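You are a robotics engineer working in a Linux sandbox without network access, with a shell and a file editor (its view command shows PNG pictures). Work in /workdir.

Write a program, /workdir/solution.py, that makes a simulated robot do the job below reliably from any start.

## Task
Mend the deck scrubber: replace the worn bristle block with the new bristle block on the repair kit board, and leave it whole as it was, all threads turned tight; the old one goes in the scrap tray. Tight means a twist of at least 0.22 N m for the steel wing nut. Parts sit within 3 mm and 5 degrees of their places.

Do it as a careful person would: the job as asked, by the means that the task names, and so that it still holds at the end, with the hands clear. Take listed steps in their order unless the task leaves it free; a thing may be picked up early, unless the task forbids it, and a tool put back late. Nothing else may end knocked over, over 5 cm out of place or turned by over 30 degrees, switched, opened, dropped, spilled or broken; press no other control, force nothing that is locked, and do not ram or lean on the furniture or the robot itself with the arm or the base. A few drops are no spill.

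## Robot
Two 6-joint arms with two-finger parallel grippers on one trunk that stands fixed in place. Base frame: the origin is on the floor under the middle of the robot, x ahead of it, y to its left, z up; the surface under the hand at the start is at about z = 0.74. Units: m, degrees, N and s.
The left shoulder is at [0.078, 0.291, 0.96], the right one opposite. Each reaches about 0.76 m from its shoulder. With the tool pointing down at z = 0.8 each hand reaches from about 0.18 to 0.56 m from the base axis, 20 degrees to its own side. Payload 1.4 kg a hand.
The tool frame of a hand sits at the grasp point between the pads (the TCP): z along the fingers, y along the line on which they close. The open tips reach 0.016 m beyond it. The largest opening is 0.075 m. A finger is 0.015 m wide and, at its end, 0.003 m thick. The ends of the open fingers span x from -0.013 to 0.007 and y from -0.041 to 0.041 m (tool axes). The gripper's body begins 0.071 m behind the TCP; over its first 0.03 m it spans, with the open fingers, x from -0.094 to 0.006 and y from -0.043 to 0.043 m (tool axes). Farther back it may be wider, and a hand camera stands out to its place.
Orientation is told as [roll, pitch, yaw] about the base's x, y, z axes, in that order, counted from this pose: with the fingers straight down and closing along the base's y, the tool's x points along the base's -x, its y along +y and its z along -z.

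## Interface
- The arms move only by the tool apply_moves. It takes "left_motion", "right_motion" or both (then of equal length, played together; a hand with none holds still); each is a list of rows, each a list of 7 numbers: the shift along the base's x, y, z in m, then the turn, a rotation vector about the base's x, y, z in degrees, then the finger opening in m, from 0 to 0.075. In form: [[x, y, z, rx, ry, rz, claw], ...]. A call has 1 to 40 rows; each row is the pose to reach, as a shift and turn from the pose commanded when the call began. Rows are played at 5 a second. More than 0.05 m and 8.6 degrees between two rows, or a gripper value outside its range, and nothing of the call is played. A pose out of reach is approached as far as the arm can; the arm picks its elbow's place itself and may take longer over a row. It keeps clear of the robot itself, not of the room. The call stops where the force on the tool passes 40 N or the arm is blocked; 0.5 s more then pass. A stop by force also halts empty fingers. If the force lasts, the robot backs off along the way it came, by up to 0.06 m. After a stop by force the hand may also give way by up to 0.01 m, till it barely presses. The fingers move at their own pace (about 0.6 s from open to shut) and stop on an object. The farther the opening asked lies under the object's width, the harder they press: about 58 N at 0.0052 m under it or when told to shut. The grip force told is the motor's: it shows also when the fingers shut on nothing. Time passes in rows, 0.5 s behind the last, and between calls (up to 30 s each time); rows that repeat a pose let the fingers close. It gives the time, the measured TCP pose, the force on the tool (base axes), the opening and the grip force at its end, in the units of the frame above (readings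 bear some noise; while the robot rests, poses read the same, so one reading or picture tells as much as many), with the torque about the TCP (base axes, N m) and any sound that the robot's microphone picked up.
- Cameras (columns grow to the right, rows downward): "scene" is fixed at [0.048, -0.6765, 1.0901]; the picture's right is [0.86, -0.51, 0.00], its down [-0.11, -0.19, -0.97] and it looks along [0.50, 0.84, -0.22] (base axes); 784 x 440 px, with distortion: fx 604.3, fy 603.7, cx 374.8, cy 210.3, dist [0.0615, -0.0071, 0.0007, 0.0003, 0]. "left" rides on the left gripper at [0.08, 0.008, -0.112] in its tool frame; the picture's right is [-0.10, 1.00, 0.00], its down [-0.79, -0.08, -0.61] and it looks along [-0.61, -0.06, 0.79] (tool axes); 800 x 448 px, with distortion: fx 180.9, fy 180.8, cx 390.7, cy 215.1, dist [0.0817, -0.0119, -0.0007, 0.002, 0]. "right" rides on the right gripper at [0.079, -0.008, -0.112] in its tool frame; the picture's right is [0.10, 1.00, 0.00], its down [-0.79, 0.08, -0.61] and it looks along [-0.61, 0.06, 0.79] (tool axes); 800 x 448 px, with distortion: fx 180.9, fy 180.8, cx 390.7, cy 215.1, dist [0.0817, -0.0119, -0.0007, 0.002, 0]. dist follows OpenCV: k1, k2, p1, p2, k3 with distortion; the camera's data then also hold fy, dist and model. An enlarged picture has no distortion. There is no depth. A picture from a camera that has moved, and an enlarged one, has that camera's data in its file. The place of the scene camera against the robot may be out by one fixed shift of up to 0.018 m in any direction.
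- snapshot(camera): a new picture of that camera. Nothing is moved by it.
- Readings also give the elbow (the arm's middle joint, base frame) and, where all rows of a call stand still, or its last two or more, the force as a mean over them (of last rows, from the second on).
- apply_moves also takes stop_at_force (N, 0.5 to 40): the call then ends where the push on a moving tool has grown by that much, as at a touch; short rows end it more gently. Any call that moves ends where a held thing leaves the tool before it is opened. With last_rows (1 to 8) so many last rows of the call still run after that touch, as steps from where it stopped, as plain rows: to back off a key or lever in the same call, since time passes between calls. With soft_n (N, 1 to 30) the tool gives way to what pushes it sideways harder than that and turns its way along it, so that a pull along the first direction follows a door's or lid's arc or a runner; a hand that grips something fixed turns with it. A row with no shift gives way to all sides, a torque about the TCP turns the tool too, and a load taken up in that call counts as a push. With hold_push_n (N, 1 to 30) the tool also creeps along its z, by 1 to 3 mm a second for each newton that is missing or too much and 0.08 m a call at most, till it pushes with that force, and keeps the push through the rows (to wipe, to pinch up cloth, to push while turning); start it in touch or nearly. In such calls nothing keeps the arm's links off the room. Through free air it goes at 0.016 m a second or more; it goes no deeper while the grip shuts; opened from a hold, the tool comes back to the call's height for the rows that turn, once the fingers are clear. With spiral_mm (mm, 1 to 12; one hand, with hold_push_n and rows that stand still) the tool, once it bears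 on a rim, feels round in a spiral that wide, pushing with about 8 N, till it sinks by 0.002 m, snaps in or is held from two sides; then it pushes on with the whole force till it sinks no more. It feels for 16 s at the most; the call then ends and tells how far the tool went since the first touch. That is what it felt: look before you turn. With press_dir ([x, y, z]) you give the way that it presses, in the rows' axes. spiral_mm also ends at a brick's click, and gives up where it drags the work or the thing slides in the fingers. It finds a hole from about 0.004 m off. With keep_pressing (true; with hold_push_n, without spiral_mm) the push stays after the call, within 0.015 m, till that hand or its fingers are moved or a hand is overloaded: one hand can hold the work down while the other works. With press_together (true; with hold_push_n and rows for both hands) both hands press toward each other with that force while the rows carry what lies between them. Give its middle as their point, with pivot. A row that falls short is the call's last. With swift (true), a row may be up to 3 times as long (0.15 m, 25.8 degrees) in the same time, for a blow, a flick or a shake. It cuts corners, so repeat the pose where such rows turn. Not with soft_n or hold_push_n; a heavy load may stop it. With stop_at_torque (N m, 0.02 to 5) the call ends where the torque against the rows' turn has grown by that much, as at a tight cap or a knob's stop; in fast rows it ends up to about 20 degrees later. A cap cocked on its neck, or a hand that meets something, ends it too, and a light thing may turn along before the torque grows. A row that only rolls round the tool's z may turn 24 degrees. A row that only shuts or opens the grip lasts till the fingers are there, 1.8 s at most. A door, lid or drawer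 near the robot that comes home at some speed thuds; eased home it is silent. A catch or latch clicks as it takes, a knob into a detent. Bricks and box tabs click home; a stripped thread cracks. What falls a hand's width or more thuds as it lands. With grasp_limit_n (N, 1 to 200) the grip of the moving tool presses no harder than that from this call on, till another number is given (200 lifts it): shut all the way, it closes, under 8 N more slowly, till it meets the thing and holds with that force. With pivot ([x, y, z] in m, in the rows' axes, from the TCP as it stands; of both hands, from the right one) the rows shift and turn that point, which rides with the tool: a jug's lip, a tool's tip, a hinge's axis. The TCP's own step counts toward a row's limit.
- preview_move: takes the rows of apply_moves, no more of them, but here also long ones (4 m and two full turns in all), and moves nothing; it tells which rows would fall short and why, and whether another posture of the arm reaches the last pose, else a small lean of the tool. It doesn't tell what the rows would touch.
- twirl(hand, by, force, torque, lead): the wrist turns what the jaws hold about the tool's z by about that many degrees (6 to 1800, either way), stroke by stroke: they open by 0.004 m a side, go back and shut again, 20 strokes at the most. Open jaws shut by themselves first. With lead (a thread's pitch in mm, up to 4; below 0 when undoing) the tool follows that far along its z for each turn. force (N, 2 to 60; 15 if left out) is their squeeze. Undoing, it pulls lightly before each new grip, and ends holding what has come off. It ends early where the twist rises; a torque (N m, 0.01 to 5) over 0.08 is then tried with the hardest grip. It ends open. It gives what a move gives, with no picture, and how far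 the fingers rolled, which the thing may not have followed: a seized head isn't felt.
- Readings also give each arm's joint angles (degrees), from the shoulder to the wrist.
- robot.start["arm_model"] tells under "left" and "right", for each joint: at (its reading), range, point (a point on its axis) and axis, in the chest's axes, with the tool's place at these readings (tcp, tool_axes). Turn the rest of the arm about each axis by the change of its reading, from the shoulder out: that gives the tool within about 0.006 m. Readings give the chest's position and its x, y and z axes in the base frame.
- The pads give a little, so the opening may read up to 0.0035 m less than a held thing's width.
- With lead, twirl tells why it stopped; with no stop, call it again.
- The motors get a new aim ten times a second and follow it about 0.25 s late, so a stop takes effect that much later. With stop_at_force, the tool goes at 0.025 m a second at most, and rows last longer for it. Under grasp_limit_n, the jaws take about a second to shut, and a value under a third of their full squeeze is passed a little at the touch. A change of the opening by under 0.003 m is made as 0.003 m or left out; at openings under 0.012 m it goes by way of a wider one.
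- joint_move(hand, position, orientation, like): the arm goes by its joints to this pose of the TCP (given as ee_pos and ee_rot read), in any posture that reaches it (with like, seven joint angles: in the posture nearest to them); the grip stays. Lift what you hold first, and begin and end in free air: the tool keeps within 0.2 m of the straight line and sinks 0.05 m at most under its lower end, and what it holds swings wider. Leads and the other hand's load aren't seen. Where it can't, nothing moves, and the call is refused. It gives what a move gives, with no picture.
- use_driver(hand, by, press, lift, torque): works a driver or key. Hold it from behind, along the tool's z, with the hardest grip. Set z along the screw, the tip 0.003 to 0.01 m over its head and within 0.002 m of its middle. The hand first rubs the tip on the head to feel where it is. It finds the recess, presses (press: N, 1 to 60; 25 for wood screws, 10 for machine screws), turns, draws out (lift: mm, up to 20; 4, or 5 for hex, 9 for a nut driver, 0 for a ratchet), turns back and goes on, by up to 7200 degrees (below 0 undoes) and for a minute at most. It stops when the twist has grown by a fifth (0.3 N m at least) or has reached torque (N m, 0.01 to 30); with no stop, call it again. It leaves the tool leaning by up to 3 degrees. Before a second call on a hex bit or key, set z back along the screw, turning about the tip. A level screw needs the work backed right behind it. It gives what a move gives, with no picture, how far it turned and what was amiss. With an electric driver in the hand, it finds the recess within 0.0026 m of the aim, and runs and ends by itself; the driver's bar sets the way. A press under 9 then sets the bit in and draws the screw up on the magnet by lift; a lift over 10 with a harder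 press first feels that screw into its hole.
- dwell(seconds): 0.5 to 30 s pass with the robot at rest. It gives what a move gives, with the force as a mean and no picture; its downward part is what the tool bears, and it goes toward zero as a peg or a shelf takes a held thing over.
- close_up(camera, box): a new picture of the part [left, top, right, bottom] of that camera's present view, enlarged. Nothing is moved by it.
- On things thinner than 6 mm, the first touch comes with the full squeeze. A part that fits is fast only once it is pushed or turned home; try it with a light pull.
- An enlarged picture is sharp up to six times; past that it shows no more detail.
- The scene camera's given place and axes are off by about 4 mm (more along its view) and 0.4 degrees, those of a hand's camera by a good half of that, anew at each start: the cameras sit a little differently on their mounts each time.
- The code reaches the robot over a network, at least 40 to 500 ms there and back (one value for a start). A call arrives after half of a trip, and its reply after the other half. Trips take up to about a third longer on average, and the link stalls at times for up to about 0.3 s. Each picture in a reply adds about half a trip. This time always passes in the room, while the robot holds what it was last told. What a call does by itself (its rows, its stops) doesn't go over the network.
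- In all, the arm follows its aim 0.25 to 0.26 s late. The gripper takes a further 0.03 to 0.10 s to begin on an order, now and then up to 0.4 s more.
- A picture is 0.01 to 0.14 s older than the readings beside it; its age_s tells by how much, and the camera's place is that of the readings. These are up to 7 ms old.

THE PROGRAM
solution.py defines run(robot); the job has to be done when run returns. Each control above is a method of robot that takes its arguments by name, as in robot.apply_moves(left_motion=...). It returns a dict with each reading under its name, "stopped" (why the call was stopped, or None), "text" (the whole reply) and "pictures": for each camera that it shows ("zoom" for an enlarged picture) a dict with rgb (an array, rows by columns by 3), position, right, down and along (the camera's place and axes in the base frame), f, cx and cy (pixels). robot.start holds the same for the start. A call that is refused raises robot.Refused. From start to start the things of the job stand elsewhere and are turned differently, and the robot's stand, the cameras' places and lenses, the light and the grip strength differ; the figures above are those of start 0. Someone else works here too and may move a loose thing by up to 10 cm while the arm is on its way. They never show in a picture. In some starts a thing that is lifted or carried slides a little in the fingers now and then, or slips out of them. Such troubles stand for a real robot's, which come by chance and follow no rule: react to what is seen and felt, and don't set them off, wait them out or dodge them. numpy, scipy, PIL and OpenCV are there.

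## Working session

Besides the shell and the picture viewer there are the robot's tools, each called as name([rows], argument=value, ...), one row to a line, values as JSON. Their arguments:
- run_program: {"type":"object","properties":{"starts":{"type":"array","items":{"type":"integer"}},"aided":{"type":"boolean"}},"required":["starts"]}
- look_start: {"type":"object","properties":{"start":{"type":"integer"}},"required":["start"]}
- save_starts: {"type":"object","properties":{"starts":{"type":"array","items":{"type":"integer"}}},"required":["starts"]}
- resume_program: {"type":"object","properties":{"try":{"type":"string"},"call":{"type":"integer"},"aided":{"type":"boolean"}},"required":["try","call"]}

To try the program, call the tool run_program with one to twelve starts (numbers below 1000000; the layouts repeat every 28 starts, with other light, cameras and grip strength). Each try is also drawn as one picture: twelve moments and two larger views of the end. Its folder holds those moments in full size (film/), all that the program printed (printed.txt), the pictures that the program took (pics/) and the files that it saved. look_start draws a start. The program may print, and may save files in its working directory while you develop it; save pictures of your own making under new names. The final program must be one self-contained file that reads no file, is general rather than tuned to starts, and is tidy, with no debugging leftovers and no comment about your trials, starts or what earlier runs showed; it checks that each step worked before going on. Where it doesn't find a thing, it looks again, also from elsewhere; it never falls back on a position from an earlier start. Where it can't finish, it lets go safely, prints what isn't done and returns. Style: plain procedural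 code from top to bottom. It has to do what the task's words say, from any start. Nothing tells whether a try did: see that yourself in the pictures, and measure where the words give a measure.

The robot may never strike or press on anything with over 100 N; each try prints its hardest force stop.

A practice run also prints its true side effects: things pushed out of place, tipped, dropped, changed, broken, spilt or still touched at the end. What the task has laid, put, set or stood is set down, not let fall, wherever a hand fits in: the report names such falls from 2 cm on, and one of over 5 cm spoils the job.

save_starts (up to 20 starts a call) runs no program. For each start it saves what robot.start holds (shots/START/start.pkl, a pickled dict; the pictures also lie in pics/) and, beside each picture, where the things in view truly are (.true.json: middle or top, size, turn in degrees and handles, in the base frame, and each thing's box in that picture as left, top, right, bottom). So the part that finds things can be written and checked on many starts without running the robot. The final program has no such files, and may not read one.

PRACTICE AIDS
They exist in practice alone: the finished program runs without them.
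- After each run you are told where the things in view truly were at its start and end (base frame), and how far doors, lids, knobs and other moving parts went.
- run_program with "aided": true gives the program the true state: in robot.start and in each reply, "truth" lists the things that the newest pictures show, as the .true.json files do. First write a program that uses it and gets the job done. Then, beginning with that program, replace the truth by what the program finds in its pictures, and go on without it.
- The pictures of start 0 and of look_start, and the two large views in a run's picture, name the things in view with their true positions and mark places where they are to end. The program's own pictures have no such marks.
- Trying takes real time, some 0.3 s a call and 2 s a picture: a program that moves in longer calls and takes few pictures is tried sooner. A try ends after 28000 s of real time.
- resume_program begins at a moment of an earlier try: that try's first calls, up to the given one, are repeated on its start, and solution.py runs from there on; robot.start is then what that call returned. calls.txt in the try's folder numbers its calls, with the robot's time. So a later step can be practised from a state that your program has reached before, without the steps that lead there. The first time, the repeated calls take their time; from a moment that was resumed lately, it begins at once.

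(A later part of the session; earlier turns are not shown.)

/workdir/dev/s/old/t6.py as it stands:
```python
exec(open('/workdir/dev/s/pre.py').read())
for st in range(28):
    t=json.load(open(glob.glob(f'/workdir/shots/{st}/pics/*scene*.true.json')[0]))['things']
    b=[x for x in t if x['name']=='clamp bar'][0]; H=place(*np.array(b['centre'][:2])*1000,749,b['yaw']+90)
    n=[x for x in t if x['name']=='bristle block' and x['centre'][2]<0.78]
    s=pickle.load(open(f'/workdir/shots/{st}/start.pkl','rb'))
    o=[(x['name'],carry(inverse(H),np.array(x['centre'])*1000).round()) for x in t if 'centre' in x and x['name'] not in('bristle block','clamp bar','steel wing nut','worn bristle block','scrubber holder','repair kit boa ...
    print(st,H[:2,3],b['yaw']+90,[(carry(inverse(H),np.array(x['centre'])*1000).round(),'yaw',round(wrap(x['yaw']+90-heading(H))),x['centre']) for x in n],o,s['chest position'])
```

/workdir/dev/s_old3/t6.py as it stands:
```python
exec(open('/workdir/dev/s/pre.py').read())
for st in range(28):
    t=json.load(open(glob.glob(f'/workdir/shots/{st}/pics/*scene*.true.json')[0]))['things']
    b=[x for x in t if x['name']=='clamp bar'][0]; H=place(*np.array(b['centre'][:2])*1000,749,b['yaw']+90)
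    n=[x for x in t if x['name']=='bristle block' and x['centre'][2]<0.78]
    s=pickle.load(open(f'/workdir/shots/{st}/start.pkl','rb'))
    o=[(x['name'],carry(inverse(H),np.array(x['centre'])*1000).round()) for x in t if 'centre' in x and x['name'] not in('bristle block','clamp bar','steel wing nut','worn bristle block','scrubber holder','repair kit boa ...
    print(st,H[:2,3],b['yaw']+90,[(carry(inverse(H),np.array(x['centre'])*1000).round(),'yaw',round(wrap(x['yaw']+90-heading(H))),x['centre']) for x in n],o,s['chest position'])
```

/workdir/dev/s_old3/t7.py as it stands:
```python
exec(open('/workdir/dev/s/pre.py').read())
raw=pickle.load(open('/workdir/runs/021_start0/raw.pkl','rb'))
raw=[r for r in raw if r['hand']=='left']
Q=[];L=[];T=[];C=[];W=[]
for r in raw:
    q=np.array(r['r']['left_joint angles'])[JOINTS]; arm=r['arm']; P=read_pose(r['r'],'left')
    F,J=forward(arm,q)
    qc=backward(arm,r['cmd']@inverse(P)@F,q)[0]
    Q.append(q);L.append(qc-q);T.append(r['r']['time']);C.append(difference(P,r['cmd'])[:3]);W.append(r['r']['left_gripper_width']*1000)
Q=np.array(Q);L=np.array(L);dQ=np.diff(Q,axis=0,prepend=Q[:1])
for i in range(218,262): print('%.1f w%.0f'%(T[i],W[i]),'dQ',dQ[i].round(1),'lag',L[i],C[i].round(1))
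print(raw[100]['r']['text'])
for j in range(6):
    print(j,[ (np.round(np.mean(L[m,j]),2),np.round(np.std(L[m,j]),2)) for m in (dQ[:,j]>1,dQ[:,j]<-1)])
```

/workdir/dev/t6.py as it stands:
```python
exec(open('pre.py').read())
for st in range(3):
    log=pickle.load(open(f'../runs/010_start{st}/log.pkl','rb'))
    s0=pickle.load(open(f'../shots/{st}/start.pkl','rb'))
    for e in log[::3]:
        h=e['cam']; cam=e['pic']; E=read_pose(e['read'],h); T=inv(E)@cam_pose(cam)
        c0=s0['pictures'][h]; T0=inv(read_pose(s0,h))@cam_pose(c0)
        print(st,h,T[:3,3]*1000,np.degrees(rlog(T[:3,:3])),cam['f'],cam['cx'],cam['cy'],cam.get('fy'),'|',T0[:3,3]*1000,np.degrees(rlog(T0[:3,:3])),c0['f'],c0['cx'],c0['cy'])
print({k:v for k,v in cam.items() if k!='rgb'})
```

```bash
cd /workdir/dev/s; cat f2_bar.py f3_blocks.py f9_run.py x_dbg.py pre.py ov.py
```

```text
# ---------------------------------------------------------------- the clamp bar
# In its place the blocks leave room for the fingers only at its ends, and it is too heavy to be carried by one end.
# So its left end is raised over the stud and swung out about the right pin; there it can be taken by its middle.

BAR_END, BAR_MIDDLE, BAR_WIDTH = tool((0, 121, 2), -90, 38, at=TIP_CORNER), tool((0, 0, 3.5), -90, 15), 21.5
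SWING, OVER_STUD, RESTING = 24, 13, -4.3
BAR_SPREAD = (5, 5, 5, 4, 8, 4)


def swung(yaw, pitch):
    return place(0, -PIN_Y, BAR_SEAT, yaw) @ pose(rotation([pitch, 0, 0])) @ place(0, PIN_Y)


def unrolled(T):
    along = T[:3, 1]
    return place(*T[:3, 3], np.degrees(np.arctan2(-along[0], along[1]))) @ pose(rotation([np.degrees(np.arcsin(along[2])), 0, 0]))


def on_pin(bar):
    x, y, z = carry(bar.pose, (0, -PIN_Y, 0))
    return np.hypot(x, y + PIN_Y) < 5 and z < 29.5


def in_place(bar):
    return np.abs(carry(bar.pose, [(0, -PIN_Y, 0), (0, PIN_Y, 0)]) - [(0, -PIN_Y, BAR_SEAT), (0, PIN_Y, BAR_SEAT)]).max() < 6


def see_bar(job, height=70):
    hand, bar = job.left, job.parts['clamp bar']
    bar.fixed = False
    fly(hand, raised(unrolled(bar.pose) @ BAR_MIDDLE, height))
    T, score = see(hand, look(hand), bar, around(bar.pose, 5), BAR_SPREAD, (14, 8, 5, 3, 2))
    if score < 0.55:
        raise Trouble('the clamp bar is not where it was')
    bar.pose = T


def take_bar_end(job):
    hand, bar = job.left, job.parts['clamp bar']
    goal = (swung(0, 0) if bar.fixed else unrolled(bar.pose)) @ BAR_END
    hand.claw = 33
    for height in (60, 24, 24, 24):
        fly(hand, raised(goal, height))
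        look(hand)
        if height < 60 and grasp(hand, goal, BAR_WIDTH):
            hand.load, hand.width, hand.held, bar.fixed = bar, opening(hand), inverse(BAR_END), False
            return
    raise Trouble('the fingers do not get hold of the clamp bar')


def take_bar_middle(job):
    hand, bar = job.left, job.parts['clamp bar']
    hand.claw = 35
    for _ in range(3):
        see_bar(job, 24)
        goal = unrolled(bar.pose) @ raised(BAR_MIDDLE, 0)
        if grasp(hand, goal, BAR_WIDTH):
            return take(hand, bar, inverse(BAR_MIDDLE), BAR_SPREAD, LOW_VIEW)
    raise Trouble('the fingers do not get hold of the clamp bar')


def guide_bar(job, first, last, step):
    """Lead the held end of the bar about the right pin, from one (yaw, pitch) to another."""
    hand = job.left
    slide = np.linalg.norm(carry(true_pose(hand), TIP_CORNER) - (0, -PIN_Y, BAR_SEAT)) - carry(BAR_END, TIP_CORNER)[1] - PIN_Y
    move(hand, *[swung(*both) @ place(y=slide) @ BAR_END for both in np.linspace(first, last, 2 if first == last else 5)[1:]], step=step)
    show(hand, 'guide %s %.1f' % (last, slide))  # DBG


def hold_bar_at(job, both):
    look(job.left)
    for _ in range(2):
        guide_bar(job, both, both, 4)
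        correct(job.left, 0.45)


def swing_bar_out(job):
    take_bar_end(job)
    guide_bar(job, (0, 0), (0, OVER_STUD), 4)
    hold_bar_at(job, (0, OVER_STUD))
    guide_bar(job, (0, OVER_STUD), (SWING, OVER_STUD), 6)
    guide_bar(job, (SWING, OVER_STUD), (SWING, RESTING), 5)
    release(job.left, 35, 30)
    job.parts['clamp bar'].pose = swung(SWING, RESTING) @ pose(rotation([0, -9, 0]))


def swing_bar_in(job):
    hand, bar = job.left, job.parts['clamp bar']
    take_bar_end(job)
    swing = heading(unrolled(bar.pose))
    guide_bar(job, (swing, RESTING), (swing, OVER_STUD), 5)
    hold_bar_at(job, (swing, OVER_STUD))
    guide_bar(job, (swing, OVER_STUD), (0, OVER_STUD), 6)
    for _ in range(3):
        for above, below in ((OVER_STUD, 6), (6, -0.5)):
            hold_bar_at(job, (0, above))
            guide_bar(job, (0, above), (0, below), 3)
        if bar.pose[2, 3] < BAR_SEAT + 6:
            bar.pose = swung(0, 0)
            return release(hand, 33, 50)
        guide_bar(job, (0, 0), (0, OVER_STUD), 4)
    raise Trouble('the clamp bar does not go down over the stud')


def lay_bar_aside(job):
    hand, bar, spot = job.left, job.parts['clamp bar'], place(-77, 0, 0)
    take_bar_middle(job)
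    move(hand, raised(hand.goal, 40 - carry(bar.pose, (0, -PIN_Y, 0))[2]), step=4)
    take(hand, bar, hand.held, BAR_SPREAD, LOW_VIEW)
    travel(hand, holding(hand, raised(spot, 32)), step=15)
    descend(hand, holding(hand, raised(spot, -1)))
    bar.pose = place(*bar.pose[:2, 3], 0, heading(bar.pose))
    release(hand, 35, 50)


def hang_bar_on_pin(job):
    hand, bar = job.left, job.parts['clamp bar']
    over = raised(swung(SWING, 0), 20)
    take_bar_middle(job)
    travel(hand, raised(hand.goal, 36), holding(hand, raised(over, 2)), step=15)
    for _ in range(4):
        for _ in range(4):
            look(hand)
            take(hand, bar, hand.held, BAR_SPREAD, LOW_VIEW)
            miss = carry(bar.pose, (0, -PIN_Y, 0)) - carry(over, (0, -PIN_Y, 0))
            note('   hole', miss)  # DBG
            if np.linalg.norm(miss * (1, 1, 0.25)) < 1.3:
                break
            settle(hand, holding(hand, over))
        move(hand, holding(hand, raised(swung(SWING, 0), 3)), step=2)
        look(hand)
        take(hand, bar, hand.held, BAR_SPREAD, LOW_VIEW)
        if on_pin(bar):
            move(hand, holding(hand, swung(SWING, RESTING)), step=3)
            release(hand, 35, 40)
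            bar.pose = swung(SWING, RESTING) @ pose(rotation([0, -9, 0]))
            return
        move(hand, holding(hand, raised(over, 4)), step=3)
    raise Trouble('the clamp bar does not go onto its pin')


def take_bar_off(job):
    swing_bar_out(job)
    see_bar(job)
    lay_bar_aside(job)


def put_bar_back(job):
    bar = job.parts['clamp bar']
    see_bar(job)
    hang_bar_on_pin(job)
    see_bar(job)
    swing_bar_in(job)
    see_bar(job)
    if not in_place(bar):
        raise Trouble('the clamp bar is not in its place')
    bar.pose, bar.fixed = swung(0, 0), True


# ---------------------------------------------------------------- the bristle blocks

LEANS = (20, 25, 30, 35, 40, 45)
BLOCK_SPREAD, HELD_SPREAD = (5, 5, 6, 1, 1, 8), (4, 3, 4, 3, 5, 3)
MOUTH_X, CLEAR_X = -31, -54


def block_grip(yaw, lean):
    return tool((9, 0, 15.5), yaw, lean)


def in_slot(job, x, z=0):
    return place(x, job.slot, PLATE_TOP + z)


def slot_lean(job, hand):
    return next((lean for lean in LEANS if reachable(hand, *[in_slot(job, x, z) @ block_grip(0, lean)
                                                             for x in (SEATED_X, CLEAR_X) for z in (0, 55)])), None)


def locate_tray(job):
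    hand, tray = job.left, job.parts['scrap tray']
    for x, y in ((20, 200), (-60, 160), (20, 300)):
        travel(hand, lifted(hand, true_pose(hand), 90), tool((x, y, 170), -heading(holder_frame(hand)), 15))
        view = picture(hand, WIDE_VIEW)
        T = tray.pose
        for reach, step, turns in ((150, 10, range(-90, 90, 15)), (12, 2, range(-12, 13, 3))):
            T, merit = search(view, TRAY, T, screens(hand, view, tray), reach, step, turns)
        note('tray', untwist(T), merit)  # DBG
        record(hand, view, 'tray', {tray.name: T}, merit)  # DBG
        if merit > 0.4:
            tray.pose = place(*T[:3, 3], wrap(heading(T), 180))
            return
    raise Trouble('the scrap tray is nowhere to be seen')


def scrap_worn_block(job):
    hand, worn, tray = job.left, job.parts['worn block'], job.parts['scrap tray']
    locate_tray(job)
    grip = block_grip(0, slot_lean(job, hand))
    hand.claw = 41
    for height in (60, 24, 24, 24):
        fly(hand, raised(worn.pose @ grip, height))
        look(hand)
        if height < 60 and grasp(hand, worn.pose @ grip, 32.2, grasp_limit_n=20):
            break
    else:
        raise Trouble('the fingers do not get hold of the worn block')
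    show(hand, 'worn')  # DBG
    hand.load, hand.width, hand.held, worn.fixed = worn, opening(hand), inverse(true_pose(hand)) @ worn.pose, False
    for x, z in ((14, 0.5), (-6, 2), (MOUTH_X, 4)):
        move(hand, holding(hand, in_slot(job, x, z)), step=4)
        show(hand, 'pull')  # DBG
        correct(hand, 0.4)
    jaws(hand, 0, grasp_limit_n=200)
    for _ in range(4):
        look(hand)
        take(hand, worn, hand.held, HELD_SPREAD, WORK_VIEW)
        if worn.pose[0, 3] < -24:
            break
        correct(hand, 0.4)
        move(hand, holding(hand, in_slot(job, MOUTH_X, 2)), step=4)
    else:
        raise Trouble('the worn block does not slide out')
    spot = raised(tray.pose, TRAY_FLOOR)
    travel(hand, *[holding(hand, T) for T in (in_slot(job, CLEAR_X, 12), in_slot(job, CLEAR_X, 30), place(CLEAR_X, 165, 42), raised(spot, 38))], step=20)
    descend(hand, holding(hand, raised(spot, -1)))
    show(hand, 'tray')  # DBG
    worn.pose = spot
    release(hand, 48, 70)


def see_block(hand, view, block, reach):
    """Find the new block within `reach` of where it was, by its colours and then by its edges."""
    hiding, T = screens(hand, view, block), block.pose
    if reach > 30:
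        T = search(view, block.shape, T, hiding, reach, 8, range(0, 360, 20))[0]
    T, merit = max((search(view, block.shape, T @ place(yaw=flip), hiding, 22, 2, range(-24, 25, 6)) for flip in (0, 180)), key=lambda found: found[1])
    T, score = see(hand, view, block, around(T, 2.5), BLOCK_SPREAD, (8, 5, 3, 2))
    note('   merit', merit)  # DBG
    if merit > 0.25 and score > 0.35:
        block.pose = T
    return block.pose is T


def find_new_block(job):
    hand = job.right
    block = job.parts.get('new block') or new_part(job, 'new block', NEW_BLOCK, place(20, -220))
    for x, y in ((10, -200), (-60, -200), (10, -300), (70, -150)):
        travel(hand, lifted(hand, true_pose(hand), 90), tool((x, y, 175), -heading(holder_frame(hand)) / 2, 25))
        view = picture(hand, WIDE_VIEW)
        align(hand, view)
        block.pose = place(x, y)
        if see_block(hand, view, block, 160):
            return
    raise Trouble('the new block is nowhere to be seen')


def has_room(job, goal, claw, part):
    """Whether the open hand and its camera keep off the table and all other parts."""
    fingers = np.vstack([body.points for body in finger_shape(claw)])
    body = [(x, y, z) for x in (-94, -40, 6) for y in (-43, 0, 43) for z in (-71, -100)]
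    camera = [(x, y, z) for x in (40, 70, 98) for y in (-28, 0, 28) for z in (-95, -130)]
    points = carry(goal, np.vstack([fingers, body, camera]))
    solids = [body for other in job.parts.values() if other is not part for body in transformed(other.shape, other.pose)]
    return points[:, 2].min() > part.pose[2, 3] + 4 and all(
        (points @ body.planes[:, :3].T + body.planes[:, 3]).max(1).min() > 4 for body in solids)


def plan_block_grip(job):
    """A grip on the new block, and where to take it: to the slot if that grip serves, else to be set down better turned."""
    hand, block = job.right, job.parts['new block']
    grips = [(yaw, lean) for lean in LEANS for yaw in (0, 180, 90, -90)
             if reachable(hand, *[raised(block.pose @ block_grip(yaw, lean), z) for z in (0, 55)])
             and has_room(job, block.pose @ block_grip(yaw, lean), 72 if yaw % 180 else 48, block)]
    for yaw, lean in grips:
        if yaw == 0 and reachable(hand, *[in_slot(job, x, 5) @ block_grip(0, lean) for x in (SEATED_X, CLEAR_X)]):
            return yaw, lean, None
    for turn in sorted(range(-150, 151, 15), key=abs):
        spot = place(-38, -205, 0, turn)
        for yaw, lean in grips:
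            if reachable(hand, spot @ block_grip(yaw, lean), raised(spot, 55) @ block_grip(yaw, lean)) and has_room(
                    job, spot @ block_grip(yaw, lean), 72 if yaw % 180 else 48, block):
                return yaw, lean, spot
    raise Trouble('the new block is out of reach')


def pick_new_block(job):
    hand, block = job.right, job.parts['new block']
    for _ in range(3):
        yaw, lean, spot = plan_block_grip(job)
        note('plan', yaw, lean, None if spot is None else heading(spot))  # DBG
        grip, hand.claw = block_grip(yaw, lean), 72 if yaw % 180 else 48
        for height in (90, 52):
            before = block.pose
            fly(hand, raised(block.pose @ grip, height))
            if not see_block(hand, picture(hand, WORK_VIEW), block, 0):
                find_new_block(job)
            if np.linalg.norm(difference(before, block.pose)) > 20:
                break
        else:
            correct(hand, 0.8)
            move(hand, raised(block.pose @ grip, 28), step=8)
            if grasp(hand, block.pose @ grip, 58.4 if yaw % 180 else 32.2):
                show(hand, 'new')  # DBG
                take(hand, block, inverse(grip), HELD_SPREAD, WORK_VIEW)
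                return spot
    raise Trouble('the fingers do not get hold of the new block')


def slide_block_in(job):
    hand, block = job.right, job.parts['new block']
    travel(hand, holding(hand, in_slot(job, CLEAR_X, 12)), step=20)
    for x, z in ((CLEAR_X + 10, 8), (MOUTH_X, 5)):
        look(hand)
        take(hand, block, hand.held, HELD_SPREAD, WORK_VIEW)
        settle(hand, holding(hand, in_slot(job, x, z)), 0.8)
    look(hand)
    move(hand, holding(hand, in_slot(job, MOUTH_X, -1)), step=2)
    jaws(hand, 0, grasp_limit_n=15)
    for x in (-20, -10, 0, 15, SEATED_X + 4):
        move(hand, holding(hand, in_slot(job, x, -1)), step=3)
        show(hand, 'push %d' % x)  # DBG
    look(hand)
    take(hand, block, hand.held, HELD_SPREAD, WORK_VIEW)
    hand.load = None
    jaws(hand, 41, grasp_limit_n=200)
    move(hand, raised(true_pose(hand), 60))
    T, score = see(hand, look(hand), block, around(block.pose, 2), (4, 1, 1, 1, 1, 1))
    if score < 0.35 or np.linalg.norm(T[:3, 3] - in_slot(job, SEATED_X)[:3, 3]) > 2:
        raise Trouble('the new block is not home')
    block.pose, block.fixed = in_slot(job, SEATED_X), True


def fit_new_block(job):
    hand = job.right
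    find_new_block(job)
    block = job.parts['new block']
    for _ in range(4):
        spot = pick_new_block(job)
        lift = raised(hand.goal, 24 - block.pose[2, 3])
        if spot is None:
            travel(hand, lift, holding(hand, place(CLEAR_X, -195, 24)), holding(hand, place(CLEAR_X, -150, 27)), step=20)
            look(hand, WIDE_VIEW)
            return slide_block_in(job)
        travel(hand, lift, holding(hand, raised(spot, 24)), step=20)
        descend(hand, holding(hand, raised(spot, -2)))
        show(hand, 'staged')  # DBG
        block.pose = spot
        release(hand, min(75, hand.width + 14), 60)
    raise Trouble('the new block cannot be turned to face the slot')


# ---------------------------------------------------------------- the job

def get_ready(job):
    """Find the scrubber with both hands, and the slot with the worn block."""
    new_part(job, 'board', BOARD, place())
    new_part(job, 'holder', HOLDER, place(), True)
    new_part(job, 'clamp bar', BAR, place(z=BAR_SEAT), True)
    new_part(job, 'wing nut', NUT, place(z=NUT_SEAT))
    new_part(job, 'scrap tray', TRAY, place(29, 235))
    for slot in SLOTS:
        new_part(job, slot, NEW_BLOCK, place(SEATED_X, slot, PLATE_TOP), True)
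    shares = np.zeros(len(SLOTS))
    for hand in job.hands:
        park(hand)
    for hand in job.hands:
        jaws(hand, 75)
        calibrate(hand)
        view = find_holder(hand)
        shares += [brass(view, slot) for slot in SLOTS]
        park(hand)
    note('brass', shares)  # DBG
    job.slot = SLOTS[shares.argmin()]
    new_part(job, 'worn block', WORN_BLOCK, job.parts.pop(job.slot).pose, True)
    job.nut_level, job.nut_angle, job.turned, job.caught = NUT_SEAT, -90, 0, False
    job.nut_hand = choose_nut_hand(job)
    note('nut hand', job.nut_hand.name, job.nut_lean)  # DBG


def run(robot):
    job = SimpleNamespace(robot=robot, reply=robot.start, parts={})
    job = resumed(robot) or job  # DBG
    if 'left' not in vars(job):  # DBG
     job.left, job.right = job.hands = new_hand(job, 'left', 1), new_hand(job, 'right', -1)
     job.robot = Counting(robot); job.next = 0  # DBG
    steps = [(get_ready, None), (unscrew, 'nut_hand'), (lay_nut_aside, 'nut_hand'), (take_bar_off, 'left'), (scrap_worn_block, 'left'), (fit_new_block, 'right'),
             (put_bar_back, 'left'), (put_nut_on, 'nut_hand'), (tighten, 'nut_hand')]
    try:
        for step, name in steps[job.next:]:
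            note('=====', step.__name__, job.reply['time'])  # DBG
            for hand in job.hands:
                if name and hand is not getattr(job, name):
                    park(hand)
            step(job)
            job.next += 1; checkpoint(job, step.__name__)  # DBG
        for hand in job.hands:
            park(hand)
    except Trouble as trouble:
        note('TROUBLE', trouble)  # DBG
        print('Not done:', trouble)
    finally:
        dump()  # DBG


import pickle
np.set_printoptions(precision=2, suppress=True, linewidth=170)
LOG = []; RAW = []; CALLS = [0]; RESUME = None
NOTES = open('notes.txt', 'w') if 'glob' not in dir() else None
def note(*a):
    print(*[(round(float(v), 2) if isinstance(v, (float, np.floating)) else v) for v in a], file=NOTES, flush=True)
def record(hand, view, tag='', over={}, score=None):
    job = hand.job
    if 'png' not in view: view['png'] = cv2.imencode('.jpg', view['rgb'], [cv2.IMWRITE_JPEG_QUALITY, 97, cv2.IMWRITE_JPEG_SAMPLING_FACTOR, cv2.IMWRITE_JPEG_SAMPLING_FACTOR_444])[1]
    parts = {k: (over.get(k, true_pose(hand) @ hand.held if p is hand.load else p.pose).copy(), p.fixed) for k, p in job.parts.items()}
    LOG.append(dict(tag=tag, hand=hand.name, png=view['png'], view={k: view[k] for k in ('f', 'cx', 'cy', 'frame', 'position', 'right', 'down', 'along') if k in view}, mount=hand.mount, w=opening(hand),
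                    score=view.get('score', 0) if score is None else score, parts=parts, t=job.reply['time'], load=hand.load and hand.load.name, call=CALLS[0]))
    print('      #%d c%d t%.0f' % (len(LOG) - 1, CALLS[0], job.reply['time']), file=NOTES, flush=True)
def raw(hand):
    r = hand.job.reply
    RAW.append(dict(hand=hand.name, call=CALLS[0], cmd=hand.command.copy(), r={k: v for k, v in r.items() if k not in ('pictures', 'truth')}))
    if r.get('sound') or r['stopped'] and 'torque' not in r['stopped']: note('EVENT', CALLS[0], r['time'], r.get('sound'), r['stopped'])
def dump():
    pickle.dump(RAW, open('raw.pkl', 'wb')); pickle.dump(LOG, open('log.pkl', 'wb'))
def scene_shot(job, P, w, tag):
    if not hasattr(job, 'sc'): job.sc = {k: v for k, v in job.robot.snapshot(camera='scene')['pictures']['scene'].items() if k != 'rgb'}
    c = carry(inverse(camera_pose(job.sc)) @ holder_frame(job.left), P); u, v = project(job.sc, c); k = job.sc['f'] * w / c[2] / 2
    r = job.robot.close_up(camera='scene', box=[int(x) for x in (max(0, u - k), max(0, v - k * .56), min(784, u + k), min(440, v + k * .56))])
    job.n = getattr(job, 'n', 0) + 1
    cv2.imwrite(f's{job.n:03d}_{tag}.png', r['pictures']['zoom']['rgb'][..., ::-1]); return r
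def show(hand, tag=''):
    r = hand.job.reply; n = hand.name; R = holder_frame(hand)[:3, :3]
    note(tag, 't', r['time'], 'tip', carry(true_pose(hand), FINGERTIP), 'yaw', wrap(heading(true_pose(hand)) + 180), 'lag', R.T @ difference(read_pose(hand), hand.command)[:3], 'F', R.T @ r[n + '_ft_force'], 'w', opening(hand), r[n + '_finger_force'], r['stopped'] or '', r.get('sound') or '')
class Counting:
    def __init__(self, robot): self.r = robot; self.Refused = robot.Refused; self.start = robot.start
    def __getattr__(self, name):
        def call(**k):
            CALLS[0] += 1
            return getattr(self.r, name)(**k)
        return call
def checkpoint(job, tag):
    robot, reply = job.robot, job.reply; job.robot = None; job.reply = {k: v for k, v in reply.items() if k != 'pictures'}
    pickle.dump((job, CALLS[0]), open(f'cp_{tag}.pkl', 'wb')); job.robot, job.reply = robot, reply
    note('CHECKPOINT', tag, 'call', CALLS[0], 't', reply['time'])
def resumed(robot):
    if not RESUME: return None
    job, CALLS[0] = pickle.load(open(f'/workdir/runs/{RESUME[0]}/cp_{RESUME[1]}.pkl', 'rb')); job.robot = Counting(robot)
    note('restored', job.reply['time'], robot.start['time']); return job
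def tru(job, name, cam='scene'):
    r = job.robot.snapshot(camera=cam)
    return [(carry(inverse(holder_frame(job.left)), np.array(t['centre']) * 1000), t['yaw'], t.get('tilt')) for t in r['truth'] if t['name'] == name]
import glob, sys, time, json
for f in ['a_math.py','b_model.py','c_vision.py','d_arm.py','e_find.py']+sorted(glob.glob('/workdir/dev/s/f[0-9]_*.py'))+['x_dbg.py']:
    exec(open(f if f[0]=='/' else '/workdir/dev/s/'+f).read())
def load(run): return pickle.load(open(glob.glob(f'/workdir/runs/{run}/log.pkl')[0],'rb'))
def view_of(e):
    v=dict(e['view']); v['rgb']=cv2.imdecode(e['png'],1); return v
def shape_of(k): return {'holder':HOLDER,'board':BOARD,'clamp bar':BAR,'wing nut':NUT,'worn block':WORN_BLOCK,'scrap tray':TRAY}.get(k,NEW_BLOCK)
def scene_of(e,frame=None,without=None):
    frame=e['view']['frame'] if frame is None else frame
    return [(shape_of(k),frame@p[0]) for k,p in e['parts'].items() if k!=without]+[(finger_shape(e['w'],1.5),e['mount'])]
def draw(view, scene, scale=1):
    im = cv2.resize(view['rgb'][..., ::-1], None, fx=scale, fy=scale, interpolation=cv2.INTER_CUBIC)
    for i, (shape, T) in enumerate(scene):
        if shape is TRAY: shape=[solid(b.points) for b in shape]
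        if not any(b.edges for b in shape): continue
        P, _ = outline(view, shape, T, scene[:i] + scene[i + 1:], gap=3)
        col = [(0, 255, 0), (255, 255, 0), (255, 0, 255), (0, 255, 255)][i % 4]
        for u, v in (project(view, carry(T, P)) + 0.5) * scale - 0.5:
            im[int(round(v)):int(round(v)) + scale, int(round(u)):int(round(u)) + scale] = col
    return im
def sheet(ims,cols,out='/tmp/m.png',width=None):
    ims=list(ims); width=width or ims[0].shape[1]; h=int(ims[0].shape[0]*width/ims[0].shape[1])
    ims=[cv2.resize(i,(width,h),interpolation=cv2.INTER_AREA) for i in ims]
    while len(ims)%cols: ims.append(np.zeros_like(ims[0]))
    cv2.imwrite(out,np.vstack([np.hstack(ims[i:i+cols]) for i in range(0,len(ims),cols)]))
def label(im,t):
    im=np.ascontiguousarray(im); cv2.putText(im,str(t),(3,16),0,0.55,(0,0,0),3); cv2.putText(im,str(t),(3,16),0,0.55,(0,255,255),1); return im
exec(open('/workdir/dev/s/pre.py').read())
log=load(sys.argv[1]); idx=[int(i) for i in sys.argv[2:]]
sheet([label(draw(view_of(log[i]),scene_of(log[i])),f"{i} {log[i]['hand']} {log[i]['tag']} t={log[i]['t']} {log[i]['score']:.2f}") for i in idx],min(2,len(idx)))
```

```bash
cd /workdir; ls runs | tail -30; ls runs/034_start8 | head -40; grep -v '^      #\|^look\|^see wing\|descend' runs/034_start8/notes.txt | cut -c1-170 | grep -v '^stroke wing_grip' | head -120
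```

```text
024_start0
025_start0
026_start0
027_start0
028_start0
029_start0
030_start13
030_start16
030_start18
030_start2
030_start20
030_start22
030_start3
030_start9
031_start0
032_start0
033_start0
034_start1
034_start10
034_start11
034_start2
034_start20
034_start3
034_start4
034_start5
034_start6
034_start7
034_start8
034_start9
035_start20
calls.txt
cp_fit_new_block.pkl
cp_get_ready.pkl
cp_lay_nut_aside.pkl
cp_put_bar_back.pkl
cp_put_nut_on.pkl
cp_scrap_worn_block.pkl
cp_take_bar_off.pkl
cp_tighten.pkl
cp_unscrew.pkl
film
film.png
log.pkl
notes.txt
pics
printed.txt
raw.pkl
solution.py
===== get_ready 0.0
mount left [-0.64  0.77 -1.25  0.09  0.01 -0.07] 0.34
holder left [486.  39. 749.] -2.0 0.44
mount right [ 0.58 -1.04  0.19  0.02  0.01 -0.02] 0.32
holder right [503.  73. 749.] -2.0 0.44
brass [2. 0. 2. 2.]
nut hand left 7
CHECKPOINT get_ready call 14 t 22.4
===== unscrew 22.4
stroke STALL wing_grip from -89.5 turned 0.5 level 28.53 t 41.6 -45:-45/0.20/3.0 -42:-43/0.36/3.3 -40:-42/0.46/3.3 -37:-40/0.57/3.3 -35:-37/0.59/3.7 -32:-35/0.70/4.1
stroke hub_grip from -47.31 turned 42.69 level 28.51 t 64.7 -23:-23/0.20/15.5 -21:-23/0.43/15.5 -18:-21/0.69/15.9 -16:-19/0.98/15.9 -13:-17/1.18/16.3 -11:-12/0.34/15.9 18
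stroke STALL wing_grip from -6.09 turned 83.91 level 28.6 t 81.8 40:40/0.23/3.0 43:41/0.37/3.0 45:43/0.52/3.0 48:45/0.55/3.3 50:47/0.56/3.7 53:50/0.57/4.1
CHECKPOINT unscrew call 183 t 361.0
===== lay_nut_aside 361.0
   held wing nut [ 0.14  2.39  1.35 -0.63 -0.67  0.41]
   held wing nut [ 0.02 -0.23 -0.18 -0.5   0.12 -0.02]
CHECKPOINT lay_nut_aside call 199 t 384.3
===== take_bar_off 384.3
guide (0, 13) -0.3 t 396.2 tip [  0.04 107.34  72.06] yaw -90.17 lag [0.16 0.87 2.12] F [-1.43  0.96 -3.4 ] w 21.5 51.3  
guide (0, 13) -1.0 t 397.7 tip [ -0.11 108.16  71.69] yaw -90.04 lag [ 0.36 -0.6   2.37] F [-4.5  -0.04 -3.8 ] w 21.5 50.8  
guide (0, 13) -1.4 t 398.6 tip [  0.01 108.09  72.47] yaw -90.05 lag [ 0.3  -1.    2.78] F [-4.75  1.46 -3.9 ] w 21.5 50.6  
guide (24, 13) -1.2 t 402.5 tip [-90.94  88.58  73.65] yaw -65.92 lag [ 1.42 -0.66  2.53] F [ 4.79  0.55 -3.2 ] w 21.5 51.0  
guide (24, -4.3) -0.9 t 406.6 tip [-93.62  94.78   7.63] yaw -65.65 lag [ 1.13 -0.33  0.37] F [-3.03  1.11  9.7 ] w 21.5 50.9  
see clamp bar [-42.8  -12.32   8.14  -2.59 -15.08  23.99] 0.88
see clamp bar [-43.35 -12.     9.91  -2.18 -13.46  23.97] 0.88
see clamp bar [-44.77  -6.75  12.72  -3.11  -4.11  22.56] 0.81
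   held clamp bar [ 0.77  5.27  3.06  1.32 -3.46 -0.77]
see clamp bar [-45.32  -9.53  25.23  -3.05  -2.73  23.11] 0.8
   held clamp bar [-0.49 -2.76 -3.35 -0.04  1.22  0.73]
CHECKPOINT take_bar_off call 229 t 428.5
===== scrap_worn_block 428.5
tray [ 33. 237.   0.   0.   0.  -3.] 0.81
worn t 441.6 tip [ 43.3  -27.67  25.48] yaw 0.1 lag [1.03 0.87 1.42] F [-7.48  4.51  0.4 ] w 32.6 18.2  
pull t 443.6 tip [ 27.38 -28.45  25.58] yaw 0.08 lag [-2.58  1.71 -0.07] F [ 8.4  -4.97  1.4 ] w 32.6 18.0  
pull t 445.6 tip [  2.76 -28.04  25.33] yaw -0.13 lag [0.33 1.69 1.89] F [ 1.78  0.47 -0.2 ] w 32.6 18.4  
pull t 447.8 tip [-22.56 -26.8   27.93] yaw -0.35 lag [0.83 0.71 2.18] F [ 5.15 -3.7   0.  ] w 32.6 18.7  
see worn block [-32.99 -25.27  12.19   0.52   1.28  -0.07] 0.6
   held worn block [-0.12  0.31  0.24 -0.05  1.47  0.23]
tray t 457.8 tip [ 42.54 236.51  17.94] yaw -3.21 lag [ 0.96  0.06 -1.15] F [-0.97 -0.74  1.7 ] w 32.2 48.5  
CHECKPOINT scrap_worn_block call 249 t 461.4
===== fit_new_block 461.4
see new block [  76.14 -190.8    -0.31   -0.36    0.03   11.3 ] 0.64
   merit 0.53
plan 0 20 None
see new block [  76.67 -188.79    3.89   -0.82   -0.28   11.48] 0.65
   merit 0.66
see new block [  75.71 -186.34    4.1    -1.16    0.11   11.65] 0.66
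   merit 0.63
new t 477.8 tip [  85.15 -184.91   19.81] yaw 11.95 lag [ 0.37  0.27 -1.01] F [4.3 1.  2.9] w 32.2 51.3  
see new block [  75.55 -187.07    5.7    -0.59    0.07   11.53] 0.63
   held new block [-0.8   0.09  1.37  0.55  0.02 -0.02]
see new block [-57.27 -28.99  13.99  -0.53  -1.52   0.9 ] 0.7
   held new block [ 0.65 -0.3  -5.01 -0.93 -1.47 -0.1 ]
see new block [-44.65 -28.37  19.46  -0.46  -0.79  -0.12] 0.65
   held new block [ 0.03  0.02  0.17 -0.06 -0.21  0.08]
push -20 t 493.3 tip [-11.86 -28.27  30.87] yaw -0.47 lag [ 1.48  0.34 -1.37] F [-5.61 -4.26  2.8 ] w 32.2 17.0  
push -10 t 494.8 tip [ -3.1  -29.44  31.  ] yaw -0.38 lag [ 2.67  1.36 -1.41] F [-6.41 -4.34  2.8 ] w 32.2 17.6  
push 0 t 496.3 tip [  7.65 -28.88  30.64] yaw -0.49 lag [ 1.97  0.8  -1.06] F [-8.24 -5.7   0.9 ] w 32.2 17.2  
push 15 t 498.0 tip [ 23.37 -28.33  30.94] yaw -0.61 lag [ 1.26  0.33 -1.45] F [-7.93 -5.31  0.5 ] w 32.2 17.3  
push 38 t 500.3 tip [ 45.65 -27.36  31.22] yaw -0.24 lag [ 2.   -0.65 -1.68] F [-8.56 -6.29  0.3 ] w 32.2 17.5  
see new block [ 35.65 -28.39  12.3    0.87  -3.07   0.71] 0.64
   held new block [ 0.98  0.17  1.39  0.95 -3.59  0.44]
see new block [ 35.36 -28.44  12.21   0.74  -3.     0.36] 0.59
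CHECKPOINT fit_new_block call 283 t 504.9
===== put_bar_back 504.9
see clamp bar [-76.57  -0.34  -2.13  -0.03   2.84   0.9 ] 0.87
see clamp bar [-76.64  -1.05  -1.73  -0.33   2.43   1.06] 0.89
see clamp bar [-76.5   -0.41   0.19   0.29   1.18   0.73] 0.85
   held clamp bar [-0.21  1.27  1.61  0.59  1.2  -0.27]
see clamp bar [-48.12  -9.54  38.28  -0.02  -0.06  24.  ] 0.81
   held clamp bar [ 0.13  0.44  0.32  0.01 -0.45  0.  ]
   hole [-2.15  0.23  0.84]
see clamp bar [-46.21  -9.38  37.2   -0.16   0.72  24.46] 0.8
   held clamp bar [-0.09 -0.04 -0.03  0.    0.53  0.  ]
   hole [ 0.58  0.76 -0.3 ]
see clamp bar [-45.78  -9.62  20.98   0.01   0.36  24.41] 0.84
   held clamp bar [ 0.02  0.07  0.16 -0.04  0.07  0.03]
see clamp bar [-44.11 -11.78   8.26  -2.27 -14.23  24.38] 0.87
guide (np.float64(23.90207727335911), 13) -3.4 t 550.5 tip [-87.64  86.58  72.68] yaw -66.78 lag [0.44 0.09 1.53] F [-1.49 -0.26 -3.5 ] w 21.5 51.4  
guide (np.float64(23.90207727335911), 13) -2.1 t 552.0 tip [-88.62  88.22  73.75] yaw -66.73 lag [ 0.93 -0.37  0.77] F [-5.47  1.57 -2.4 ] w 21.5 51.4  
guide (np.float64(23.90207727335911), 13) -2.2 t 552.9 tip [-89.09  87.66  73.83] yaw -66.55 lag [1.2  0.04 0.9 ] F [-3.9   2.24 -3.2 ] w 21.5 50.9  
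guide (0, 13) -2.4 t 556.8 tip [ -1.31 107.92  72.61] yaw -89.34 lag [ 2.52 -1.25  2.25] F [-5.8  -0.05 -4.  ] w 21.5 50.9  
guide (0, 13) -2.4 t 558.4 tip [ -1.11 106.64  72.77] yaw -89.39 lag [ 2.17 -0.22  2.13] F [ 5.74 -0.96 -2.7 ] w 21.5 51.1  
guide (0, 13) -2.6 t 559.2 tip [ -1.49 105.44  72.77] yaw -89.79 lag [2.99 0.81 2.77] F [ 5.35 -1.18 -1.8 ] w 21.5 50.9  
guide (0, 6) -3.7 t 562.4 tip [  0.53 111.53  47.58] yaw -89.79 lag [ 1.75 -0.69  1.27] F [-3.83 -1.66 -0.4 ] w 21.5 50.7  
guide (0, 6) -3.7 t 563.9 tip [  0.72 110.8   47.66] yaw -89.95 lag [1.54 0.07 1.16] F [ 0.59 -2.18 -0.7 ] w 21.5 50.6  
guide (0, 6) -3.3 t 564.8 tip [  1.18 110.97  46.94] yaw -90.04 lag [0.82 0.15 1.53] F [ 1.4  -2.44 -1.2 ] w 21.5 51.5  
guide (0, -0.5) -3.2 t 567.9 tip [ -0.02 113.14  22.  ] yaw -89.9 lag [ 1.41 -0.1   1.01] F [-0.52 -2.02 -0.3 ] w 21.5 50.4  
see clamp bar [ 0.3   1.61 20.27  0.56 -1.4  -0.2 ] 0.88
CHECKPOINT put_bar_back call 333 t 573.0
===== put_nut_on 573.0
   held wing nut [ 0.14  0.8  -0.65 -1.82 -0.51  0.19]
   held wing nut [-0.01  1.51  2.1   1.01  0.37  0.08]
   held wing nut [-0.1   0.31  0.28  0.3   0.78 -1.05]
CHECKPOINT put_nut_on call 361 t 602.3
===== tighten 602.3
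stroke STALL wing_grip from 84.38 turned -2164.56 level 28.45 t 879.6 56:56/0.11/3.0 53:55/0.40/3.0 51:53/0.39/3.0 48:50/0.43/3.0 46:48/0.39/3.0 43:46/0.51/3.3 41:43/0.48
stroke STALL wing_grip from 84.38 turned -2164.56 level 28.45 t 887.0 36:37/-0.29/4.1 38:40/-0.42/3.3 41:42/-0.30/3.0 43:44/-0.22/3.0 46:45/0.03/3.0 48:47/0.15/3.0 51:48/
stroke STALL wing_grip from 84.38 turned -2164.56 level 28.45 t 894.4 51:49/-0.28/3.0 48:48/0.01/3.0 45:45/0.18/3.0 43:44/0.31/3.0 40:42/0.41/3.0 38:40/0.54/3.3 35:38/0.5
TIGHT angle 35.14 turned -2213.81 level 28.45
CHECKPOINT tighten call 496 t 897.0
```

View /workdir/start0/pics/000_scene.png

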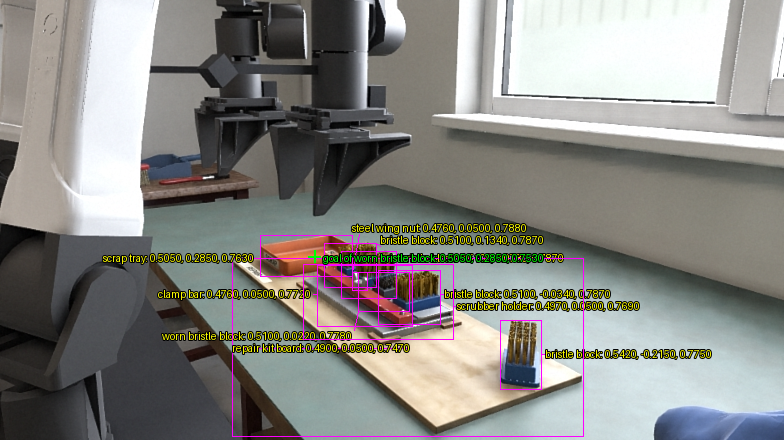

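```bash
cd /workdir/dev/s; cat t6.py t7.py; cp -r /workdir/dev/s /workdir/dev/s_old5; tail -n 30 ../../runs/034_start8/notes.txt | grep STALL | cut -c1-600; cat ../../runs/034_start8/calls.txt | sed -n '1,12p' | cut -c1-250
```

```text
exec(open('pre.py').read())
D=pickle.load(open('/tmp/D.pkl','rb'))
def tp(arm,o,off,H):
    return inverse(place(*H))@o['read']@inverse(forward(arm,o['q'])[0])@forward(arm,o['q']+off)[0]
def evaluate(s0,qn,qs,R):
    errs=[]
    for run,n,arm,obs in D:
        if len(obs)<2 or n=='left' and run[-2:] in('t1','t7','10'): obs=obs[:-1]
        if len(obs)<2: continue
        T=obs[0]['read']@inverse(obs[0]['seen'])
        x=np.r_[np.zeros(6),T[0,3],T[1,3],749,heading(T)]
        P=np.diag(np.r_[np.square(s0),np.square([20,20,5,4])]); last=obs[0]['q']
        for i,o in enumerate(obs):
            dq=np.abs(o['q']-last); last=o['q']
            P+=np.diag((np.array(qn)*(1+np.linalg.norm(dq)/qs))**2)
            f=lambda x: tp(arm,o,x[:6],x[6:]); before=x
            if i>0: errs.append(np.r_[carry(o['seen'],FINGERTIP)-carry(f(x),FINGERTIP),np.linalg.norm(dq),i])
            for _ in range(2):
                now=f(x); J=np.array([difference(now,f(x+s)) for s in np.eye(10)*0.01]).T/0.01
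                K=P@J.T@np.linalg.inv(J@P@J.T+np.diag(np.square(R))); x=before+K@(difference(now,o['seen'])+J@(x-before))
            P=P-K@J@P
        if verbose: print(run,n,x[:6],x[6:])
    E=np.array(errs); nrm=np.linalg.norm(E[:,:3],axis=1); far=E[:,3]>25
    return 'near rms %s far rms %s p90 %.1f max %.1f'%(np.sqrt((E[~far,:3]**2).mean(0)),np.sqrt((E[far,:3]**2).mean(0)),np.percentile(nrm,90),nrm.max())
s0=[0,1.5,1.5]+[3.0]*3
verbose=False
for qn in ([0,0,0,0.2,0.2,0.2,0.7,0.7,0.7,0.05],[0,0,0,0.1,0.1,0.2,1,1,1,0.05],[0,0.05,0.05,0.2,0.2,0.2,0.5,0.5,0.5,0.1],[0,0,0,0.4,0.4,0.4,0.7,0.7,0.7,0.05]):
    for qs in (50,):
        for R in ([0.1]*6,[0.3]*3+[0.15]*3):
            print(qn,qs,R[0],evaluate(s0,qn,qs,R))
verbose=True
evaluate(s0,[0,0,0,0.2,0.2,0.2,0.7,0.7,0.7,0.05],50,[0.1]*6)
exec(open('pre.py').read())
import time
for run in sys.argv[1:]:
    L=load(run); rows=[]
    for i,e in enumerate(L):
        if e['tag']!='wing nut' or e['load'] or e['parts']['wing nut'][0][2,3]<25: continue
        v=view_of(e); T0=e['parts']['wing nut'][0]; base=place(z=T0[2,3]-0.5,yaw=heading(T0)); sc=scene_of(e,without='wing nut')
        t=time.time()
        T,s=best_fit(v,NUT,[v['frame']@base@place(yaw=a) for a in range(0,180,12)],sc,(6,4,3,2),(1.5,1.5,2,0.1,0.1,10))
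        T,s=best_fit(v,NUT,[T@place(x,y,0,a) for x,y,a in ((0,0,0),(0,1.5,0),(0,-1.5,0),(0,0,7),(0,0,-7),(1.5,0,0),(-1.5,0,0))],sc,(4,3,2,2),(1.5,1.5,2,0.1,0.1,10))
        T=inverse(v['frame'])@T
        rows.append('%d: old %s %.0f %.2f new %s %.0f %.2f'%(i,T0[:3,3],wrap(heading(T0),180),e['score'],T[:3,3],wrap(heading(T),180),s))
    print(run,time.time()-t); print('\n'.join(rows[::2]))
stroke STALL wing_grip from 84.38 turned -2164.56 level 28.45 t 879.6 56:56/0.11/3.0 53:55/0.40/3.0 51:53/0.39/3.0 48:50/0.43/3.0 46:48/0.39/3.0 43:46/0.51/3.3 41:43/0.48/3.3 38:41/0.58/3.3 36:39/0.49/3.7 33:36/0.47/4.1
stroke STALL wing_grip from 84.38 turned -2164.56 level 28.45 t 887.0 36:37/-0.29/4.1 38:40/-0.42/3.3 41:42/-0.30/3.0 43:44/-0.22/3.0 46:45/0.03/3.0 48:47/0.15/3.0 51:48/0.32/3.0 53:50/0.50/3.0
stroke STALL wing_grip from 84.38 turned -2164.56 level 28.45 t 894.4 51:49/-0.28/3.0 48:48/0.01/3.0 45:45/0.18/3.0 43:44/0.31/3.0 40:42/0.41/3.0 38:40/0.54/3.3 35:38/0.51/3.7 33:35/0.51/4.1
1 2.0 s apply_moves
2 4.6 s apply_moves
3 5.9 s apply_moves
4 7.7 s apply_moves
5 7.9 s close_up
6 9.6 s apply_moves
7 9.8 s close_up
8 13.4 s apply_moves
9 14.7 s apply_moves
10 16.6 s apply_moves
11 16.8 s close_up
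12 18.4 s apply_moves
```

```bash
cd /workdir/runs; grep -h -B2 '   held' 034_*/notes.txt 032*/notes.txt | grep '^see' | awk '{print $2, $NF}' | sort | awk '{a[$1]=a[$1]" "$2} END{for(k in a) print k, a[k]}'; grep -h 'RESYNC\|EVENT' 034_*/notes.txt | cut -c1-260; echo; sed -n '/===== fit_new/,$p' 034_start6/notes.txt | grep -v '^      #' | cut -c1-200 | head -30
```

```text
new  0.55 0.6 0.63 0.64 0.65 0.66 0.67 0.69 0.69 0.7 0.76
wing  0.49 0.5 0.52 0.52 0.54 0.55 0.57 0.58 0.58 0.59 0.59 0.6 0.6 0.6 0.6 0.6 0.61 0.61 0.62 0.66 0.67 0.68
worn  0.59 0.6 0.62
clamp  0.75 0.76 0.77 0.77 0.78 0.79 0.79 0.8 0.8 0.8 0.8 0.8 0.8 0.81 0.81 0.81 0.81 0.81 0.81 0.81 0.83 0.84 0.84 0.85 0.85 0.86
RESYNC [-41.14   4.53  -5.91   1.21   8.55  -6.73] False time: 417.1 left_ee_pos: [0.435, 0.0447, 0.8073] left_ee_rot: [5.8, -22.1, -81.0] left_ft_force: [15.2, -1.0, -2.6] left_moment: [-0.04, -0.1, 1.18] left_gripper_width: 0.0223 left_finger_force: 57.1 
EVENT 225 421.7 None stopped in row 4 (left hand): the force on the tool passed its limit at 42 N (the readings are from after the stop); the commanded pose is now the measured one
RESYNC [-40.06   7.49  -7.02   1.76   8.4   -6.5 ] False time: 428.4 left_ee_pos: [0.4369, 0.037, 0.8128] left_ee_rot: [8.9, -20.7, -85.2] left_ft_force: [13.6, -1.8, -2.3] left_moment: [-0.19, -0.18, 1.06] left_gripper_width: 0.0226 left_finger_force: 51.0
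EVENT 249 433.3 None stopped in row 4 (left hand): the force on the tool passed its limit at 40 N (the readings are from after the stop); the commanded pose is now the measured one
RESYNC [-25.26 -20.24  -0.46  -4.41   6.26  -7.7 ] False time: 551.1 left_ee_pos: [0.4115, -0.0271, 0.807] left_ee_rot: [5.9, -20.8, -41.4] left_ft_force: [12.4, 2.0, -2.3] left_moment: [0.03, -0.12, 1.26] left_gripper_width: 0.0226 left_finger_force: 60.3 
RESYNC [25.84 22.15  1.4   7.95 -0.95  7.66] False time: 563.0 left_ee_pos: [0.2837, 0.1434, 0.9368] left_ee_rot: [-9.0, -17.0, -6.9] left_ft_force: [3.4, -1.0, 1.1] left_moment: [-0.06, -0.02, -0.01] left_gripper_width: 0.0355 left_finger_force: 0.1 
RESYNC [-42.61   3.79  -3.81   0.8    9.    -6.55] False time: 498.4 left_ee_pos: [0.4429, 0.0425, 0.8051] left_ee_rot: [8.5, -18.7, -87.5] left_ft_force: [10.1, 0.6, -2.8] left_moment: [-0.22, -0.12, 1.2] left_gripper_width: 0.022 left_finger_force: 60.0 l
RESYNC [42.5  -4.11  5.13  9.53 -0.22  5.78] False time: 511.6 left_ee_pos: [0.4461, 0.2548, 0.9316] left_ee_rot: [-10.9, -15.5, -0.7] left_ft_force: [-6.1, 0.4, -1.2] left_moment: [-0.03, -0.07, -0.06] left_gripper_width: 0.0353 left_finger_force: 0.

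===== fit_new_block 493.5
look right [-4.59 -0.81  0.17 -0.3  -0.52 -0.19] [0.72 0.73 0.58] 540
see new block [  91.61 -230.41    1.71   -0.62    0.26 -134.25] 0.66
   merit 0.6
plan 90 20 0.0
see new block [  90.86 -226.31    7.6    -0.33    1.48 -133.71] 0.72
   merit 0.72
see new block [  91.12 -226.39    7.33   -0.06    1.57 -133.6 ] 0.74
   merit 0.64
   descend [-0.68  0.08  1.47]
new t 512.7 tip [  85.32 -233.17   21.  ] yaw -43.51 lag [-0.89 -0.06  1.66] F [-1.31 -0.59  0.4 ] w 59.2 55.8  
see new block [  91.58 -226.73    7.4    -0.03   -0.79 -133.96] 0.66
   held new block [ 0.1   0.42  1.85  1.78 -0.64 -0.58]
   descend [-0.19 -0.01 -5.63]
staged t 521.0 tip [ -28.73 -204.91   17.18] yaw 90.36 lag [-1.05  2.54 -4.67] F [-3.92 -2.26 12.4 ] w 59.2 56.5  
plan 0 20 None
see new block [ -37.02 -207.04    1.44   -0.39    0.4    -0.64] 0.65
   merit 0.65
see new block [ -38.25 -207.11    1.86   -0.76    1.     -0.72] 0.73
   merit 0.73
   descend [-1.24 -0.82  0.2 ]
new t 538.4 tip [ -27.46 -206.99   17.03] yaw -0.77 lag [-1.38  0.68  0.81] F [0.  0.4 1.1] w 32.2 56.5  
see new block [ -38.79 -207.14    2.5    -0.95    1.38   -0.87] 0.76
   held new block [-2.16 -0.19  0.84 -0.35  0.73  0.11]
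TROUBLE the new block slipped out of the fingers
```

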